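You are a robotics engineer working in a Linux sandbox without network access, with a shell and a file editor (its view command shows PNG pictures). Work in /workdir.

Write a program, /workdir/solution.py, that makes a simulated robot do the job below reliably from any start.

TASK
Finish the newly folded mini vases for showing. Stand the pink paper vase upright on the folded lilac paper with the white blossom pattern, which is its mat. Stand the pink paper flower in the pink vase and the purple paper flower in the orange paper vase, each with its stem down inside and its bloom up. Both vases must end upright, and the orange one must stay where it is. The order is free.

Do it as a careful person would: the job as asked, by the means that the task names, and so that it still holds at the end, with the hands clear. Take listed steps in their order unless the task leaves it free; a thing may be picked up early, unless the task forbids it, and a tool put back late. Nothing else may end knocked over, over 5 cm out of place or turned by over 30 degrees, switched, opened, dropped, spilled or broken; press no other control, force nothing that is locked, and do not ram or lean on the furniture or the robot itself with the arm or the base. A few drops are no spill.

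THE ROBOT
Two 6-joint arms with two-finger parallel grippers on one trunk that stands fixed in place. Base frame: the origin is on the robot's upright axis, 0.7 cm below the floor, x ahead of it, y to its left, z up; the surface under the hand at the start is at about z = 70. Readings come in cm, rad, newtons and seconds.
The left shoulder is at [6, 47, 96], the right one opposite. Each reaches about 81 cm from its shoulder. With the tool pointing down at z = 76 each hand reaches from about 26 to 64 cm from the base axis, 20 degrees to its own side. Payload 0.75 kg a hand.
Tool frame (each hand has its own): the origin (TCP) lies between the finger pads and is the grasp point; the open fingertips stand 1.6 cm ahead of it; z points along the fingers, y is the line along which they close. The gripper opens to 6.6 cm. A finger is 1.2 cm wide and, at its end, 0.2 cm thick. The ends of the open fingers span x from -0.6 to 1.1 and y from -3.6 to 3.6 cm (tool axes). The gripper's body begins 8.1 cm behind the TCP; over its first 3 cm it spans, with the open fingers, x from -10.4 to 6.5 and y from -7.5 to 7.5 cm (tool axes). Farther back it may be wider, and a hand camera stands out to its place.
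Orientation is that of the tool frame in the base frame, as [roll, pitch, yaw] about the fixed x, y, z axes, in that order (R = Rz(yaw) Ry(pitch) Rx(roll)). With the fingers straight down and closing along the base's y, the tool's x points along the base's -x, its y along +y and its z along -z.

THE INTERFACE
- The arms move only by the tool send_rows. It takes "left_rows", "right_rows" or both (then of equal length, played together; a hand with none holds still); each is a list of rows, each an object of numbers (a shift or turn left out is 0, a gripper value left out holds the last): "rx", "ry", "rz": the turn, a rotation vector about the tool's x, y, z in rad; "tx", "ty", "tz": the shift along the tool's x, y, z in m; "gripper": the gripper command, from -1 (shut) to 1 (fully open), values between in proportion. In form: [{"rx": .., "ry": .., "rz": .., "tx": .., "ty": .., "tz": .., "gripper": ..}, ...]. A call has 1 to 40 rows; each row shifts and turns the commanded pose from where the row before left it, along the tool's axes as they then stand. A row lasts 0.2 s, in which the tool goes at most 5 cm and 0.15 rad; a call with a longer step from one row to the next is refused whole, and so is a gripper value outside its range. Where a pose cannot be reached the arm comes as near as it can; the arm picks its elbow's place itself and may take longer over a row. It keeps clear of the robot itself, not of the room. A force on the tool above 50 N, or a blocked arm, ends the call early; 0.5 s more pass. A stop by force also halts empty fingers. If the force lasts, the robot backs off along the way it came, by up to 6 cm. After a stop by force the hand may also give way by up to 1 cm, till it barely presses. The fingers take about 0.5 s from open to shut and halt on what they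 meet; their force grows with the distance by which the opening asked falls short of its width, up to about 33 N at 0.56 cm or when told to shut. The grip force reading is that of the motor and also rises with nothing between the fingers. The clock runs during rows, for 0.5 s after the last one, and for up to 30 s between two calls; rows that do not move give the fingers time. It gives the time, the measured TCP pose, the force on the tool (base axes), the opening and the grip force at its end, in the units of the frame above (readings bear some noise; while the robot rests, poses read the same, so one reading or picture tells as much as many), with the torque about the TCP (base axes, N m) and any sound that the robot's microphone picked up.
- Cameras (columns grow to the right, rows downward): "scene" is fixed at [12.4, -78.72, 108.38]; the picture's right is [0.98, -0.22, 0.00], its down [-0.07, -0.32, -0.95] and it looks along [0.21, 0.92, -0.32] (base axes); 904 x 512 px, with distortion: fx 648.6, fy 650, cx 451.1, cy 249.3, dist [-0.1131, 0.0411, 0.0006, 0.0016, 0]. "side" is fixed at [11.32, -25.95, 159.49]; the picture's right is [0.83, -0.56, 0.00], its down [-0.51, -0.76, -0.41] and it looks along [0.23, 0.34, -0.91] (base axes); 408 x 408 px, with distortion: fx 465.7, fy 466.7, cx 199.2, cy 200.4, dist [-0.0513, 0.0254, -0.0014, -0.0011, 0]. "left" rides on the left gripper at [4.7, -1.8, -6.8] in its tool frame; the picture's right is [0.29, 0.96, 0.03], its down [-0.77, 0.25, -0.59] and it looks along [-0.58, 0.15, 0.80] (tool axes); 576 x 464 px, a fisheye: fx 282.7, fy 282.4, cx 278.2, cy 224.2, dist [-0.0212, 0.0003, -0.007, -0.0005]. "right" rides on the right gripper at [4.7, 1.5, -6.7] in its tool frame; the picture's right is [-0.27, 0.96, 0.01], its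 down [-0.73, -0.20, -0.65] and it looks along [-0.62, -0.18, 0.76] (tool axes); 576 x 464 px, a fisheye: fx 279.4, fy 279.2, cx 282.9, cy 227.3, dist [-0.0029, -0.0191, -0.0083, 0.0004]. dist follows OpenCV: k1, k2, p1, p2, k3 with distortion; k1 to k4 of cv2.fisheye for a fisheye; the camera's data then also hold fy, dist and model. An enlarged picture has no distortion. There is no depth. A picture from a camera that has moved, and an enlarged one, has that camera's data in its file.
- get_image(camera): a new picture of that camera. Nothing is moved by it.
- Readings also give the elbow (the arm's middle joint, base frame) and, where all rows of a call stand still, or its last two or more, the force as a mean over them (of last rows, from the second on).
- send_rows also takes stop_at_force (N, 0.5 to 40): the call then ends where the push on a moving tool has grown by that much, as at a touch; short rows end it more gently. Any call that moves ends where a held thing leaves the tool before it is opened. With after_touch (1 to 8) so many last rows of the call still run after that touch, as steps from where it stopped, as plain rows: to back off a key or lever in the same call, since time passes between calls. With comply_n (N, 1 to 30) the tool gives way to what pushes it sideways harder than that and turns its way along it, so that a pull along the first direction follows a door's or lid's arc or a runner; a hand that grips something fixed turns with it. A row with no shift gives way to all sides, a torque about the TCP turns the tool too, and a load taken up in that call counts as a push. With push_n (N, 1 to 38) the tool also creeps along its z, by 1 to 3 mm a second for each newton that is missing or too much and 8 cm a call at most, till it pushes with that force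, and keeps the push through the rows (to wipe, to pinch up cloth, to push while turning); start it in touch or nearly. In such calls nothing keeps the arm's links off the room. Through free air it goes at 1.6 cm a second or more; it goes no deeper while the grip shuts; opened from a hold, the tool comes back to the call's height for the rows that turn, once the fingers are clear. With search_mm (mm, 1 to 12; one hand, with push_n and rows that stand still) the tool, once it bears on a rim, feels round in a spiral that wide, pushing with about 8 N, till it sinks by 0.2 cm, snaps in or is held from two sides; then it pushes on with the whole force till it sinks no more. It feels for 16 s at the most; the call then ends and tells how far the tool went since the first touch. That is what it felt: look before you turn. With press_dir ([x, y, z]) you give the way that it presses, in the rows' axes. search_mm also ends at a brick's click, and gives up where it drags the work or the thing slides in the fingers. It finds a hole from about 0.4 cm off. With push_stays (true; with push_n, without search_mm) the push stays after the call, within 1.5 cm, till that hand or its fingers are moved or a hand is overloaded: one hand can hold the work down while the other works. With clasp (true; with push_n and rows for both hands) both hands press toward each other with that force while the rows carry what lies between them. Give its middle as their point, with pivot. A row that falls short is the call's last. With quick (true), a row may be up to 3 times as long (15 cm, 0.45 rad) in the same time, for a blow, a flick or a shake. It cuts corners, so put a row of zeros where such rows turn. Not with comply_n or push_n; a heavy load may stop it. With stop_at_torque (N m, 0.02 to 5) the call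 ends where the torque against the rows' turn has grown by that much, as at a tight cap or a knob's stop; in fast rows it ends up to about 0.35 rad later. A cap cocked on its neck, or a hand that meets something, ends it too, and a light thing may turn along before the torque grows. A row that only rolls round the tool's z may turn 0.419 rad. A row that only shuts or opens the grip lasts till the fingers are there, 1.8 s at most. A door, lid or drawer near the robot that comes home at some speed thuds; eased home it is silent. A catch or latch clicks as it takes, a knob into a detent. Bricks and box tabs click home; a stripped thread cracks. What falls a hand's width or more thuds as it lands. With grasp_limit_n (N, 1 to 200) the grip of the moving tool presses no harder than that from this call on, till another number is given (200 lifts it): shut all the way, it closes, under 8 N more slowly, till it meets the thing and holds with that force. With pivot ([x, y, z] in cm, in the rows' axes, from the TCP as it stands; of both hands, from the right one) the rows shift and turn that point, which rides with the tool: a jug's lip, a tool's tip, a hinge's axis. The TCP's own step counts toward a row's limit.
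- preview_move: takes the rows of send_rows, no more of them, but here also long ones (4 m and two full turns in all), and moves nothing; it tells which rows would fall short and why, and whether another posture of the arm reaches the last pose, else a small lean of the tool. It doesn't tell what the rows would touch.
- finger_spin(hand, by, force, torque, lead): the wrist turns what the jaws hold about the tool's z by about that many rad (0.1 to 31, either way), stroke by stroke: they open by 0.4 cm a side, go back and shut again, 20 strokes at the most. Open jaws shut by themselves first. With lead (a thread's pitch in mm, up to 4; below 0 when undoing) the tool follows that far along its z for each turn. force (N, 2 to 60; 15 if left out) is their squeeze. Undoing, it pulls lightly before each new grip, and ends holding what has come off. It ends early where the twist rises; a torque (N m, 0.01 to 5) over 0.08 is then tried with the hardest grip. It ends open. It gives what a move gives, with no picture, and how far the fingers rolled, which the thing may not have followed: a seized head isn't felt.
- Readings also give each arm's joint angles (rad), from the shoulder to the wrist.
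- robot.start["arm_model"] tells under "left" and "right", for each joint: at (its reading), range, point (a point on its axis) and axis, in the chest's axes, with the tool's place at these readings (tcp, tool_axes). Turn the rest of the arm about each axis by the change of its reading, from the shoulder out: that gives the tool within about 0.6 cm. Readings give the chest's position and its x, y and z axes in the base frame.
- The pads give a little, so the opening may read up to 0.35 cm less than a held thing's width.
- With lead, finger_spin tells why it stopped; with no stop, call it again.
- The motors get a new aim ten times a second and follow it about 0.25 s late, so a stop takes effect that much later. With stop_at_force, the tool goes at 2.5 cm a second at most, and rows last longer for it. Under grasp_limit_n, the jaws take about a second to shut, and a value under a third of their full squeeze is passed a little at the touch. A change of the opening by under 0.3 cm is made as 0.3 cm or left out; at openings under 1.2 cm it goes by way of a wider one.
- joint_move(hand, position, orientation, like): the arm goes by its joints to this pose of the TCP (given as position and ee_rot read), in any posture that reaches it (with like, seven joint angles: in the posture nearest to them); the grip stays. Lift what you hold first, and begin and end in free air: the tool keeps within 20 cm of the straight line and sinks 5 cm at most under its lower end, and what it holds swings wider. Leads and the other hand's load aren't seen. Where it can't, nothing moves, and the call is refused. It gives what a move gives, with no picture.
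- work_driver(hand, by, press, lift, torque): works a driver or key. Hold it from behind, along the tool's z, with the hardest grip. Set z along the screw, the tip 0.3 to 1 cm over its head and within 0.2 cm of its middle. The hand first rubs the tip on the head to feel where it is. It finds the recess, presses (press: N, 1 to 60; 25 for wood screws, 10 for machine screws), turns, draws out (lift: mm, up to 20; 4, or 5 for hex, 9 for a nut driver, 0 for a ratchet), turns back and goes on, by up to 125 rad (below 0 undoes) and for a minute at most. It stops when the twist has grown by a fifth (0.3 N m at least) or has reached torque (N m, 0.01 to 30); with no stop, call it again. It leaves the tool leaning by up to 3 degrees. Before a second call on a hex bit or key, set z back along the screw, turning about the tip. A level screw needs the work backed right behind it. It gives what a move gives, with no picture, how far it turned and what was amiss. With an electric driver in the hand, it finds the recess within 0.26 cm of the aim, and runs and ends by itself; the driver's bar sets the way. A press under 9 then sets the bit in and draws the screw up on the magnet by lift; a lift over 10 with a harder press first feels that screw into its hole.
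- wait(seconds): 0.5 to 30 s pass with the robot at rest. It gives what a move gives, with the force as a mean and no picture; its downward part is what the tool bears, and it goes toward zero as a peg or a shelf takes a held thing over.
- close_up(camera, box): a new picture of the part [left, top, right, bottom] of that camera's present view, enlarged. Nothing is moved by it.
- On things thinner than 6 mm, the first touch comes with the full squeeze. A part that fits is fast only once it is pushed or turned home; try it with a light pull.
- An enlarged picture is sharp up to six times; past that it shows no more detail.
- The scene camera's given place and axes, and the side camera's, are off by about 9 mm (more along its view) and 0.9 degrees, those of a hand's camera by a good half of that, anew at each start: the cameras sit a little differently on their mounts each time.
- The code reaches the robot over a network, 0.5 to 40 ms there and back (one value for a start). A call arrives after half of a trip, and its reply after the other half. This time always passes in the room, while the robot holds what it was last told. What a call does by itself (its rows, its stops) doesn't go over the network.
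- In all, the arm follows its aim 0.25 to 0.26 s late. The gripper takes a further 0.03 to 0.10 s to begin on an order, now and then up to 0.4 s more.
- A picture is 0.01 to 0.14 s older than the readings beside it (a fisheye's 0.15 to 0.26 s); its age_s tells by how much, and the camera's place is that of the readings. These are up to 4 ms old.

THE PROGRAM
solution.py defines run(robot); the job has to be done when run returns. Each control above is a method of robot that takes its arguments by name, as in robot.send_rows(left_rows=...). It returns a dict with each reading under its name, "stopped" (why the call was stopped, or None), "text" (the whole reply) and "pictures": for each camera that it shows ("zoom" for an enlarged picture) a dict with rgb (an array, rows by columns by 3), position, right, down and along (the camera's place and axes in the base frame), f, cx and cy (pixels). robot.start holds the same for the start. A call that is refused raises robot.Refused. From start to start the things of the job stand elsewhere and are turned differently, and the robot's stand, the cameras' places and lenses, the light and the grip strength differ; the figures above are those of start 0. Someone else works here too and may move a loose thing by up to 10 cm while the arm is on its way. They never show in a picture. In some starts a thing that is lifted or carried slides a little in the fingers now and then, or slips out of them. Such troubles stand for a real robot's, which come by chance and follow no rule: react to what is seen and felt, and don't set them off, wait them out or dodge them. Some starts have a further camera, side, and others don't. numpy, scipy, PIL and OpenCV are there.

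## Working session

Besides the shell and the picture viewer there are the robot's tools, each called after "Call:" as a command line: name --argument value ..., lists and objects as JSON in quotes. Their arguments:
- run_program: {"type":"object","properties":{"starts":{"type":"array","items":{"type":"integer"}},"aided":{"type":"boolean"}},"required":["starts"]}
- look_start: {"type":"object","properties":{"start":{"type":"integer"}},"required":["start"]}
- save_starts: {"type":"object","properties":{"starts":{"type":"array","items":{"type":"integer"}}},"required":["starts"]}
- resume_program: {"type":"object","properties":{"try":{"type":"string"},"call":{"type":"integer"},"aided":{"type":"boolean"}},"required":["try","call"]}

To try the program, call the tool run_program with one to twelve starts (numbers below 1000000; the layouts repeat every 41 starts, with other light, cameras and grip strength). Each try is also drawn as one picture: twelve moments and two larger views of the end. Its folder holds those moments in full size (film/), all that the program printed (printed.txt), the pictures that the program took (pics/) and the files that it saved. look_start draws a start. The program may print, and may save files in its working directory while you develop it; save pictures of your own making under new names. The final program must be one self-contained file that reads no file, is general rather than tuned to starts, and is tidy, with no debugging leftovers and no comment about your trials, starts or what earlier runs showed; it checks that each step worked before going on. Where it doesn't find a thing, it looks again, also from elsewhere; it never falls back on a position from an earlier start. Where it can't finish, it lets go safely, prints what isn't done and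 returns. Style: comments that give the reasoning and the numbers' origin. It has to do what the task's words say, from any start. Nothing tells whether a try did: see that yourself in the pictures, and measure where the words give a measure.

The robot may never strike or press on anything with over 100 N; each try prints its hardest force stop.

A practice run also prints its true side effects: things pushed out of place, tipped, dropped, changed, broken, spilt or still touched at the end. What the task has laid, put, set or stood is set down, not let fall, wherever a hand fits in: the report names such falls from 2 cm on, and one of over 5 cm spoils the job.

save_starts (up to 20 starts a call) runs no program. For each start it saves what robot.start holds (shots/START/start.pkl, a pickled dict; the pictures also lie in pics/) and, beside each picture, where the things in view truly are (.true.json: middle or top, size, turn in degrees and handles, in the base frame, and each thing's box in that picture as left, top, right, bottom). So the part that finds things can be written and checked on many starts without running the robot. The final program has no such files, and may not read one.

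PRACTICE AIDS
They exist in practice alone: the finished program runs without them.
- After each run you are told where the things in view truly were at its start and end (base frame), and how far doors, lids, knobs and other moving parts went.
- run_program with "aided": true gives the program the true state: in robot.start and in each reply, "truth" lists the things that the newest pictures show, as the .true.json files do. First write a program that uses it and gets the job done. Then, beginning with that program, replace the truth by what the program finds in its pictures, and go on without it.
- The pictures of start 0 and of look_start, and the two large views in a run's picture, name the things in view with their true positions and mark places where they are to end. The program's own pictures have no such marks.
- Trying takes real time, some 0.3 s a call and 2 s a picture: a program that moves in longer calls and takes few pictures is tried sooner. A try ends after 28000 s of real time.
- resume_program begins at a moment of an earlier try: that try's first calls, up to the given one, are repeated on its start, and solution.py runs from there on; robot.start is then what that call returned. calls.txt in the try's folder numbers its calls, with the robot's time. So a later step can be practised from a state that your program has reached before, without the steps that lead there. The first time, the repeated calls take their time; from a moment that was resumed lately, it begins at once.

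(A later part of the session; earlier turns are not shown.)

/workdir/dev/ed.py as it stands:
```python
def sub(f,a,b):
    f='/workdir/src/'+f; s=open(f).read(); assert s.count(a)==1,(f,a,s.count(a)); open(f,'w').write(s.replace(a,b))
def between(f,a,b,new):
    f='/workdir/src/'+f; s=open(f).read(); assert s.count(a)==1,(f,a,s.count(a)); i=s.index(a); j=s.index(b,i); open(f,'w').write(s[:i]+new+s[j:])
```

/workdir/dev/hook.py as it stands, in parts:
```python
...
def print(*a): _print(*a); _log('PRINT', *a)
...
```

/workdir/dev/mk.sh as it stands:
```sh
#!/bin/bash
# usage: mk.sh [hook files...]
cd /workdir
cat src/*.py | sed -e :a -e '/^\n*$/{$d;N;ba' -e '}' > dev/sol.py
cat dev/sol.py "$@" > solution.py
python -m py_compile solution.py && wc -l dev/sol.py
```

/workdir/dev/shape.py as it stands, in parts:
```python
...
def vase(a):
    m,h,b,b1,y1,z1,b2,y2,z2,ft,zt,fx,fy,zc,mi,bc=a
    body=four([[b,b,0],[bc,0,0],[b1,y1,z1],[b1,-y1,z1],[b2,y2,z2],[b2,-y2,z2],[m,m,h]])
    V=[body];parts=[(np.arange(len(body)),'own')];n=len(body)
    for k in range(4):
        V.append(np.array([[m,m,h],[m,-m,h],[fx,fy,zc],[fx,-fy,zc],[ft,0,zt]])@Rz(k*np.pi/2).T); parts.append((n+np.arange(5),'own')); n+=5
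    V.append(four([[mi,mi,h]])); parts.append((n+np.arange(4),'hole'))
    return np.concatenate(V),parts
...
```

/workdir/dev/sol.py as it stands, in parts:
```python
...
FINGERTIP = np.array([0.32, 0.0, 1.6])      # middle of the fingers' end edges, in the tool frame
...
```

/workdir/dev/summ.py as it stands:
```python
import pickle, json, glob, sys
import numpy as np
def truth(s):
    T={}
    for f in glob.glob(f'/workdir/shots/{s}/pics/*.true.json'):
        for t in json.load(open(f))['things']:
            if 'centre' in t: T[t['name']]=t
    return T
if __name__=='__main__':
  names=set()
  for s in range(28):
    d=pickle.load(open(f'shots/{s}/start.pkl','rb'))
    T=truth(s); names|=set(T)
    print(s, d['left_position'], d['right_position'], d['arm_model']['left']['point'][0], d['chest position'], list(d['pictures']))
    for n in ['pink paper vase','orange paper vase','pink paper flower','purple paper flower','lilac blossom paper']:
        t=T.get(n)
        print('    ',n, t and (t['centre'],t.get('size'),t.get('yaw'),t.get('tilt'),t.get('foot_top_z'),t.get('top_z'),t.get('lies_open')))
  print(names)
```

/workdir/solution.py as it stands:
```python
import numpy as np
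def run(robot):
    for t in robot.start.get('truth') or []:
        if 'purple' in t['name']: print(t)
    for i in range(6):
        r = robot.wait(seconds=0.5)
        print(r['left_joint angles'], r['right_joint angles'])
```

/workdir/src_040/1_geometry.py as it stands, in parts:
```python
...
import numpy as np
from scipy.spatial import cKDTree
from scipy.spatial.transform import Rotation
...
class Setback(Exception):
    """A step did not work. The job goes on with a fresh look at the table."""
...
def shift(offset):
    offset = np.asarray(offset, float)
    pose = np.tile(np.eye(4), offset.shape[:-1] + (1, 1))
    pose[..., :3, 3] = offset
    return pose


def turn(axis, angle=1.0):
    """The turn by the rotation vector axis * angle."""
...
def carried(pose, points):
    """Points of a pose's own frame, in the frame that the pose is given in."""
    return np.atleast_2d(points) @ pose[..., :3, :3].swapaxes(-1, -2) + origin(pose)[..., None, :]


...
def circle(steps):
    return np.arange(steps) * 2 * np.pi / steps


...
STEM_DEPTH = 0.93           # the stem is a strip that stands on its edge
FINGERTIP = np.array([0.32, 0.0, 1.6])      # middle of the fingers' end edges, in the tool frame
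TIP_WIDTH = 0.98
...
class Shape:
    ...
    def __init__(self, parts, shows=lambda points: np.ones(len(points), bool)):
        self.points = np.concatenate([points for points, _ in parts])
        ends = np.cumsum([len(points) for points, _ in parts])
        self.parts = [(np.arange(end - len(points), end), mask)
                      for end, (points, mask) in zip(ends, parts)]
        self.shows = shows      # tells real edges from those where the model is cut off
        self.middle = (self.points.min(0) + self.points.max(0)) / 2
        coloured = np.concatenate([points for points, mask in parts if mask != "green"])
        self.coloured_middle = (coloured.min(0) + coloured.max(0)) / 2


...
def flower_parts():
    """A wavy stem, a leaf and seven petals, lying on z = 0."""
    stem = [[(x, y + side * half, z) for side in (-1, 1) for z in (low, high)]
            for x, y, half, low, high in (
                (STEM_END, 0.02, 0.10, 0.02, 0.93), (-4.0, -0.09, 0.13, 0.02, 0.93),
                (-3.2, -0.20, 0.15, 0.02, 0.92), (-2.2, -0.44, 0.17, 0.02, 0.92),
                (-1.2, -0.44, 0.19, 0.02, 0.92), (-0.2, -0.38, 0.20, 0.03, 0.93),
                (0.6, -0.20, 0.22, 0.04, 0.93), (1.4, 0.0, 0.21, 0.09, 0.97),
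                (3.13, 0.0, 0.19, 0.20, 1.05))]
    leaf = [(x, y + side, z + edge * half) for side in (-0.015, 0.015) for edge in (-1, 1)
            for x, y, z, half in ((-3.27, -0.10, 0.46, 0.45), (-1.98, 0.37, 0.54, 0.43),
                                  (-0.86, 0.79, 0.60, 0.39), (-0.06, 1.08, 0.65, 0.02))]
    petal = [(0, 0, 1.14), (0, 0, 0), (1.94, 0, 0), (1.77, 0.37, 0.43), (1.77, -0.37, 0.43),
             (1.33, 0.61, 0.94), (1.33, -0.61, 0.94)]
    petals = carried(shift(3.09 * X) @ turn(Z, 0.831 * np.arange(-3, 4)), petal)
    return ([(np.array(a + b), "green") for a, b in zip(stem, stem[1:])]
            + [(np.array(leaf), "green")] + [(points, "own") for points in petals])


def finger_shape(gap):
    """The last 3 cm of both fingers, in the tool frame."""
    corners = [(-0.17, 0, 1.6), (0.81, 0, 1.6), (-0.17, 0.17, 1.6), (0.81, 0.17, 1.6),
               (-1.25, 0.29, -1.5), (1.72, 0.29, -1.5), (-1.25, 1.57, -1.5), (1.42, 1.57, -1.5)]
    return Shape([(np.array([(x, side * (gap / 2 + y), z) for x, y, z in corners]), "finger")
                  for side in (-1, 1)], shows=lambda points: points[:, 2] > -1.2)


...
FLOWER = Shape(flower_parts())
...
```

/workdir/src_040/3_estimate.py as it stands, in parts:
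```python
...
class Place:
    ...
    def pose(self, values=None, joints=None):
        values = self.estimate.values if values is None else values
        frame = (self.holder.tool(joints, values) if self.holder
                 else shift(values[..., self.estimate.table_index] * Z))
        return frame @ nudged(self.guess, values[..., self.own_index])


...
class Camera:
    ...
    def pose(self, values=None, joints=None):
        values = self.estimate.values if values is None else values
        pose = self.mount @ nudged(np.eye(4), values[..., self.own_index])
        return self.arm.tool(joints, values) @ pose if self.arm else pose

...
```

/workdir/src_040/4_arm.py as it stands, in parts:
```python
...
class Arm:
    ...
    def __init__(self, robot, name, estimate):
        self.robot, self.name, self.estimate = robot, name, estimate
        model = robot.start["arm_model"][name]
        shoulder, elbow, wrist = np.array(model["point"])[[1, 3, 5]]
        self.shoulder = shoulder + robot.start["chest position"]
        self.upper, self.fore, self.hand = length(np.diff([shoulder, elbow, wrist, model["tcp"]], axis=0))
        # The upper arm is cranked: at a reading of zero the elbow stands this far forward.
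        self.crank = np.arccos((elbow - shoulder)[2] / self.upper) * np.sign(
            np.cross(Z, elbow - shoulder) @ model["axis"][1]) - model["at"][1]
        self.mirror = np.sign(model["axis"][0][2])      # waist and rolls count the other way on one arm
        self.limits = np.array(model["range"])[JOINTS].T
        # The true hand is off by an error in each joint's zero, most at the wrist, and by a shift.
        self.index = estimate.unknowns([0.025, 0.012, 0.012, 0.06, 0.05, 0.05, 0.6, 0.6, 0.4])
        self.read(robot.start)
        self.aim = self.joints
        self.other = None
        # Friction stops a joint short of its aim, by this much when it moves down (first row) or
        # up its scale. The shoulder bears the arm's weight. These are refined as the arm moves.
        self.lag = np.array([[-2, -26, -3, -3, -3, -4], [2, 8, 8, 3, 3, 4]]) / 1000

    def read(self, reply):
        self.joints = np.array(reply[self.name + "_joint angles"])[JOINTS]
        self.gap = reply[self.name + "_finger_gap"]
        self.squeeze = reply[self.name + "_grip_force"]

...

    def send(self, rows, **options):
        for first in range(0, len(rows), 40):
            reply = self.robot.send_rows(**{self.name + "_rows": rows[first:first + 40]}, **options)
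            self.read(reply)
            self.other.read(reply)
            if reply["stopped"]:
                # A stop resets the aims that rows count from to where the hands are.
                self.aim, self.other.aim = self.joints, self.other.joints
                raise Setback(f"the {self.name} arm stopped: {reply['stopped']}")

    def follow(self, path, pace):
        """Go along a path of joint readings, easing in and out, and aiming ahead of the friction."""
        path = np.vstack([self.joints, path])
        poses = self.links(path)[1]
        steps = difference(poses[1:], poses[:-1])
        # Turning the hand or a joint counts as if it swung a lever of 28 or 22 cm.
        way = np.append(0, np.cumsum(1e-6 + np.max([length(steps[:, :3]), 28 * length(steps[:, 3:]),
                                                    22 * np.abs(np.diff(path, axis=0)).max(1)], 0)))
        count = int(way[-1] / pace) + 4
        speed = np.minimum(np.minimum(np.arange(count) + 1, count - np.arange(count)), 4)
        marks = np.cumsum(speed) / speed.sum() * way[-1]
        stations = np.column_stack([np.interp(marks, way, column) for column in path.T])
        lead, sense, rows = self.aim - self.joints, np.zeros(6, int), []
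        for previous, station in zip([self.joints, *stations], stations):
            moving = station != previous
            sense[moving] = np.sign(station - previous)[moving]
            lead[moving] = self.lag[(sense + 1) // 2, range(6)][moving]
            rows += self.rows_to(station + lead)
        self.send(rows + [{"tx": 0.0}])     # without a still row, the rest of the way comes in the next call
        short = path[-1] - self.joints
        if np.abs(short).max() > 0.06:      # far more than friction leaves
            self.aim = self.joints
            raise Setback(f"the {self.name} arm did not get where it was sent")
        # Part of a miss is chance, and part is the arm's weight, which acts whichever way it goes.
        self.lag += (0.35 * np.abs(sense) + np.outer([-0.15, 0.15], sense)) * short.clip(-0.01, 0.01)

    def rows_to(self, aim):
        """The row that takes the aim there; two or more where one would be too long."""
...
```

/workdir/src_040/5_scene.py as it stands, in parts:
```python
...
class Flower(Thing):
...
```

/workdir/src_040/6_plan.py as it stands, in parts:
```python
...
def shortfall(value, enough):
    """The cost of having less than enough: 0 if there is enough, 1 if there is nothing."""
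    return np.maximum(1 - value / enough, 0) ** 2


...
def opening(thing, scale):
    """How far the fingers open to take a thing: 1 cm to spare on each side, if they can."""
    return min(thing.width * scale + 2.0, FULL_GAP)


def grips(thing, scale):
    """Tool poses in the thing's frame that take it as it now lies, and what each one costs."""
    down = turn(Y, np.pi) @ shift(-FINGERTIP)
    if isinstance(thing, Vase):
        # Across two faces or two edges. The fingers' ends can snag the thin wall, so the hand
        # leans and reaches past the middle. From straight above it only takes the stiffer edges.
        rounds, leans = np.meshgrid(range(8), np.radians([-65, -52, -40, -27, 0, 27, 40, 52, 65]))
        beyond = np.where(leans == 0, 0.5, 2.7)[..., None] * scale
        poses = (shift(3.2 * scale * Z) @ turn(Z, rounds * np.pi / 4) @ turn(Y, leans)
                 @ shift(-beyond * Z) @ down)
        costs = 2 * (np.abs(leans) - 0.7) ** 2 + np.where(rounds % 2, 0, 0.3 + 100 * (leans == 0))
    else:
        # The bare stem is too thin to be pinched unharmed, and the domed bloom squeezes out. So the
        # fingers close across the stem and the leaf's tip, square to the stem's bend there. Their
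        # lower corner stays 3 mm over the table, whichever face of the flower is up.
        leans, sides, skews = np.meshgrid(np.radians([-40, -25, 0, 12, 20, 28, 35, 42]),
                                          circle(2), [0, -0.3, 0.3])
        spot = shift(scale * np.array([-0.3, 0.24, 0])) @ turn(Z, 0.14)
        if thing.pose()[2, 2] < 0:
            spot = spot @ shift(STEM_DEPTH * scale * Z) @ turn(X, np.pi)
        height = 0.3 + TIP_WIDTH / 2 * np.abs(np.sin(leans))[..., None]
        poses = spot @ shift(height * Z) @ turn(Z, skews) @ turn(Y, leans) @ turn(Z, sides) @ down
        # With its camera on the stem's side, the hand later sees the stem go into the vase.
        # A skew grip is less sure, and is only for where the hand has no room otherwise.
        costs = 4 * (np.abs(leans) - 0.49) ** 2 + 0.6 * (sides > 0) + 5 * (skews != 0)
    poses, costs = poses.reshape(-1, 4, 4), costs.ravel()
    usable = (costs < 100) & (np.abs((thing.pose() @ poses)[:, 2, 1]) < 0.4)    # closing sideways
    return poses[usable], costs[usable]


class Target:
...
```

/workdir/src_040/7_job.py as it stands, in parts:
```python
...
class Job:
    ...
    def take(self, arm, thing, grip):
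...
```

```bash
cd /workdir && PYTHONPATH=dev python - <<'E'
from ed import *
between('6_plan.py', "        # The bare stem is too thin", "    poses, costs = poses.reshape(-1, 4, 4), costs.ravel()", '''        # The bare stem is too thin to be pinched unharmed, and the domed bloom squeezes out. So the
        # fingers close across the stem and the leaf's tip, square to the stem's bend there. A skew
        # grip is less sure, and is only for where the hand has no room otherwise.
        leans, sides, skews = np.meshgrid(np.radians([-40, -25, 0, 12, 20, 28, 35, 42]),
                                          circle(2), [0, -0.3, 0.3])
        spot = shift(scale * np.array([0.05, 0.29, 0])) @ turn(Z, 0.14)
        if thing.pose()[2, 2] < 0:
            spot = spot @ shift(BLOOM_DEPTH * scale * Z) @ turn(X, np.pi)
        # The fingers' lower corner stays 3 mm over the table, with the leaf's tip right above it:
        # met by a finger's edge instead of its face, the leaf would wedge the flower out.
        offsets = np.stack([-0.62 * leans, 0 * leans, 0.3 + TIP_WIDTH / 2 * np.abs(np.sin(leans))], -1)
        poses = spot @ shift(offsets) @ turn(Z, skews) @ turn(Y, leans) @ turn(Z, sides) @ down
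        # With its camera on the stem's side, the hand later sees the stem go into the vase.
        costs = 4 * (leans - 0.49).clip(-0.5) ** 2 + 0.6 * (sides > 0) + 5 * (skews != 0)
        # A finger that comes down on the bloom crushes it.
        room = bloom_room(poses, scale)
        costs += 10 * shortfall(room, 0.5) + 100 * (room < 0.2)
''')
sub('6_plan.py', '''def grips(thing, scale):''', '''def bloom_room(holds, scale):
    """How near the fingers come to a flower's bloom while they close in these grips."""
    faces = ConvexHull(FLOWER.coloured * scale).equations
    gaps = np.linspace(Flower.width * scale, opening(Flower, scale), 5)
    ends, roots = np.array([finger_shape(gap).points for gap in gaps]).reshape(-1, 2, 4, 3).swapaxes(0, 1)
    edges = carried(holds, np.linspace(ends, roots, 16).reshape(-1, 3))
    return (edges @ faces[:, :3].T + faces[:, 3]).max(-1).min(-1)


def grips(thing, scale):''')
sub('1_geometry.py', "from scipy.spatial import cKDTree", "from scipy.spatial import ConvexHull, cKDTree")
sub('1_geometry.py', "FINGERTIP = np", "BLOOM_DEPTH = 1.14\nFINGERTIP = np")
sub('1_geometry.py', "petal = [(0, 0, 1.14),", "petal = [(0, 0, BLOOM_DEPTH),")
sub('1_geometry.py', '''        coloured = np.concatenate([points for points, mask in parts if mask != "green"])
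        self.coloured_middle = (coloured.min(0) + coloured.max(0)) / 2''', '''        self.coloured = np.concatenate([points for points, mask in parts if mask != "green"])
        self.coloured_middle = (self.coloured.min(0) + self.coloured.max(0)) / 2''')
# aim resync
sub('4_arm.py', "        self.aim = self.joints\n        self.other = None", "        self.aim, self.lead = self.joints, np.zeros(6)      # the aim lies ahead of the goal by the lead\n        self.other = None")
between('4_arm.py', "    def send(self, rows", "    def follow(", '''    def send(self, rows):
        for first in range(0, len(rows), 40):
            reply = self.robot.send_rows(**{self.name + "_rows": rows[first:first + 40]})
            for arm in (self, self.other):
                arm.read(reply)
                if reply["stopped"]:        # a stop resets the aims, which the rows count from
                    arm.aim, arm.lead = arm.joints, np.zeros(6)
            if reply["stopped"]:
                raise Setback(f"the {self.name} arm stopped: {reply['stopped']}")
        # So does a pose that the robot cannot take. Friction leaves a far smaller miss than this.
        if "out of reach" in reply["text"] or np.abs(self.aim - self.lead - self.joints).max() > 0.06:
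            self.aim = self.joints + self.lead
            raise Setback(f"the {self.name} arm did not get where it was sent")

''')
between('4_arm.py', "        lead, sense, rows = self.aim", "        # Part of a miss is chance", '''        sense, rows = np.zeros(6, int), []
        for previous, station in zip([self.joints, *stations], stations):
            moving = station != previous
            sense[moving] = np.sign(station - previous)[moving]
            self.lead = np.where(moving, self.lag[(sense + 1) // 2, range(6)], self.aim - previous)
            rows += self.rows_to(station + self.lead)
        self.send(rows + [{"tx": 0.0}])     # without a still row, the rest of the way comes in the next call
        short = path[-1] - self.joints
''')
E
grep -n "send(" src/*.py; dev/mk.sh; cat dev/plan0.py; time python dev/plan0.py 21 24 2>&1 | tail -20
```

```text
src/4_arm.py:102:    def send(self, rows):
src/4_arm.py:134:        self.send(rows + [{"tx": 0.0}])     # without a still row, the rest of the way comes in the next call
src/4_arm.py:178:            self.send([{"gripper": float(min(2 * gap / FULL_GAP - 1, 1))}])
1562 dev/sol.py
import sys; sys.path.insert(0,'/workdir/dev')
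from sol import *
from summ import truth
import pickle, time
class R:
    Refused=Exception
def setup(s):
    r=R(); r.start=pickle.load(open(f'/workdir/shots/{s}/start.pkl','rb')); T=truth(s)
    J=Job(r); E=J.estimate; sc=J.scene
    f=T.get('pink paper flower') or T['purple paper flower']
    E.values[0]=f['foot_top_z'][0]; E.values[1]=f['size'][0]/10
    for t in sc.things:
        tt=T.get(t.name[4:].replace(' ',' paper '))
        if tt:
            t.place=Place(E,shift((*tt['centre'][:2],E.table))@turn(Z,np.radians(tt['yaw'])),[1]*6); t.found=True; sc.footholds.append(np.array(tt['centre'][:2]))
    pics={c:c.lens for c in sc.cameras}
    return J,T,pics
def prep(s):
    J,T,pics=setup(s); sc=J.scene
    ok=sc.find_mat(pics); sc.map_clutter(pics)
    m=T['lilac blossom paper']
    out=f"{s} mat {ok and round(length((origin(sc.mat.pose)-m['centre'])[:2]),1)} |"
    c=np.array(m['corners']); d=max(c[1]-c[0],c[2]-c[1],key=length); sc.mat=Mat(shift(m['centre'])@turn(Z,np.arctan2(d[1],d[0])),length(d)); sc.footholds.append(np.array(m['centre'][:2]))
    for a in 2*J.arms:
        try: a.joints=Planner(sc,a).route(lookout(sc,a,24))[-1]
        except Setback as e: out+=f' STUCK {a.name}'
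    return J,out
if __name__=='__main__':
  for s in map(int,sys.argv[1:]):
    J,out=prep(s); sc=J.scene
    for t in J.steps:
        v=t.vase
        if not t.found or (v and not v.found): out+=' ?'; continue
        try:
            t0=time.time(); mv=best_move(sc,t,InVase(sc,v) if v else OnMat(sc),[])
            out+=f" {mv.arm.name[0]}{'T' if isinstance(mv.target,OnTable) else ''} {mv.cost:.1f}"+(f" a{np.degrees(np.arcsin(-mv.grip[0,2])):.0f}" if v else '')+(f" {time.time()-t0:.0f}s" if time.time()-t0>3 else '')+' |'
        except Setback as e: out+=' NONE |'
        t.place=Place(J.estimate,sc.mat.pose if not v else v.pose()@shift(5*Z)@STEM_DOWN,[1]*6)
    print(out,flush=True)
21 mat 0.6 | l 0.5 | rT 4.5 a-25 | l 12.2 a25 |
24 mat 1.4 | r 0.9 | r 0.2 a20 | rT 7.5 a-40 |
real	0m8.632s
user	0m8.719s
sys	0m0.131s
```

```bash
cd /workdir && python - <<'E'
import sys; sys.path.insert(0,'dev')
from plan0 import *
np.set_printoptions(precision=2,suppress=True,linewidth=200)
for s in (0.92,1.15):
    leans, sides, skews = np.meshgrid(np.radians([-40, -25, 0, 12, 20, 28, 35, 42]), circle(2), [0, -0.3, 0.3])
    spot = shift(s * np.array([0.05, 0.29, 0])) @ turn(Z, 0.14)
    offsets = np.stack([-0.62 * leans, 0 * leans, 0.3 + TIP_WIDTH / 2 * np.abs(np.sin(leans))], -1)
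    poses = spot @ shift(offsets) @ turn(Z, skews) @ turn(Y, leans) @ turn(Z, sides) @ turn(Y, np.pi) @ shift(-FINGERTIP)
    print(bloom_room(poses,s)[0].T)
E
(python dev/plan0.py $(seq 0 20) > /tmp/p1.txt 2>&1 &  python dev/plan0.py $(seq 21 40) > /tmp/p2.txt 2>&1; wait); cat /tmp/p1.txt /tmp/p2.txt
```

```text
[[0.53 0.51 0.57 0.59 0.52 0.45 0.35 0.25]
 [0.71 0.62 0.63 0.67 0.67 0.63 0.49 0.36]
 [0.29 0.23 0.22 0.29 0.31 0.24 0.2  0.08]]
[[0.73 0.74 0.8  0.76 0.67 0.54 0.39 0.24]
 [0.87 0.84 0.88 0.87 0.84 0.76 0.58 0.39]
 [0.38 0.32 0.36 0.39 0.38 0.28 0.16 0.05]]
0 mat 1.7 | r 4.4 | r 1.4 a20 | l 4.3 a20 |
1 mat 1.4 | r 0.5 | r 0.2 a28 | l 0.1 a28 |
2 mat 1.9 | r 1.1 | r 0.4 a20 | l 8.5 a28 |
3 mat 0.4 | r 1.2 | r 0.3 a28 | l 4.1 a28 |
4 mat 0.9 | r 0.0 | rT 4.0 a-25 | l 0.9 a20 |
5 mat 1.5 | r 0.5 | r 0.6 a28 | ?
6 mat 1.7 | r 0.8 | r 0.3 a20 | l 0.2 a28 |
7 mat 0.7 | r 1.1 | r 5.2 a35 | l 4.7 a12 |
8 mat 0.8 | r 1.5 | r 0.3 a28 | r 1.6 a20 |
9 mat 1.4 | r 0.3 | r 0.2 a28 | l 0.2 a28 |
10 mat 3.0 | r 0.2 | r 0.0 a28 | ?
11 mat 2.2 | l 0.4 | l 0.0 a28 | l 0.2 a28 |
12 mat 0.1 | r 0.7 | r 0.9 a12 | lT 6.2 a-25 |
13 mat 0.8 | r 0.1 | r 0.2 a28 | l 6.1 a34 |
14 mat 0.1 | r 0.6 | r 0.1 a28 | l 0.3 a20 |
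15 mat 1.4 | r 0.2 | rT 4.5 a-40 | ?
16 mat 1.4 | r 0.9 | r 0.2 a20 | l 0.4 a12 |
17 mat 1.3 | l 2.9 | rT 4.5 a-40 | l 0.2 a20 |
18 mat 1.5 | r 0.7 | r 0.7 a12 | l 0.1 a28 |
19 mat 1.1 | l 0.9 | r 0.4 a28 | l 4.3 a28 |
20 mat 2.1 | r 0.1 | rT 4.6 a-40 | l 0.6 a28 |
21 mat 0.6 | l 0.5 | rT 4.5 a-25 | l 12.2 a25 |
22 mat 1.7 | r 0.0 | r 0.0 a28 | lT 5.8 a-25 |
23 mat 1.6 | r 4.0 | r 0.2 a28 | l 4.2 a28 |
24 mat 1.4 | r 0.9 | r 0.2 a20 | rT 7.5 a-40 |
25 mat 1.3 | r 0.1 | r 3.5 a20 | ?
26 mat 0.9 | l 0.8 | l 2.0 a35 | l 0.0 a28 |
27 mat 1.5 | r 0.3 | rT 5.2 a-25 | l 8.5 a28 |
28 mat 0.8 | r 0.9 | r 0.3 a28 | l 0.3 a20 |
29 mat 0.7 | r 0.9 | r 0.6 a20 | lT 5.4 a-25 |
30 mat 0.4 | l 0.0 | l 2.1 a-0 | l 2.8 a20 |
31 mat 3.7 | l 0.1 | lT 5.7 a-40 | l 1.3 a12 |
32 mat 0.9 | l 0.5 | r 0.5 a20 | l 0.0 a28 |
33 mat 1.8 | r 2.1 | r 4.2 a-0 | l 1.5 a20 |
34 mat 0.4 | l 0.3 | l 1.2 a28 | l 0.3 a28 |
35 mat 1.8 | r 0.3 | r 0.2 a20 | rT 3.6 a28 |
36 mat 0.3 | l 0.6 | r 1.2 a12 | l 11.1 a12 |
37 mat 1.5 | r 1.7 | r 0.5 a28 | l 0.6 a28 |
38 mat 0.5 | r 0.0 | r 0.3 a28 | l 0.8 a28 |
39 mat 1.5 | r 0.6 | r 0.2 a28 | r 4.9 a12 |
40 mat 1.8 | r 3.8 | r 8.1 a20 | l 6.1 a34 |
```

```bash
cd /workdir && dev/mk.sh dev/hook.py
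```

```text
1562 dev/sol.py
```

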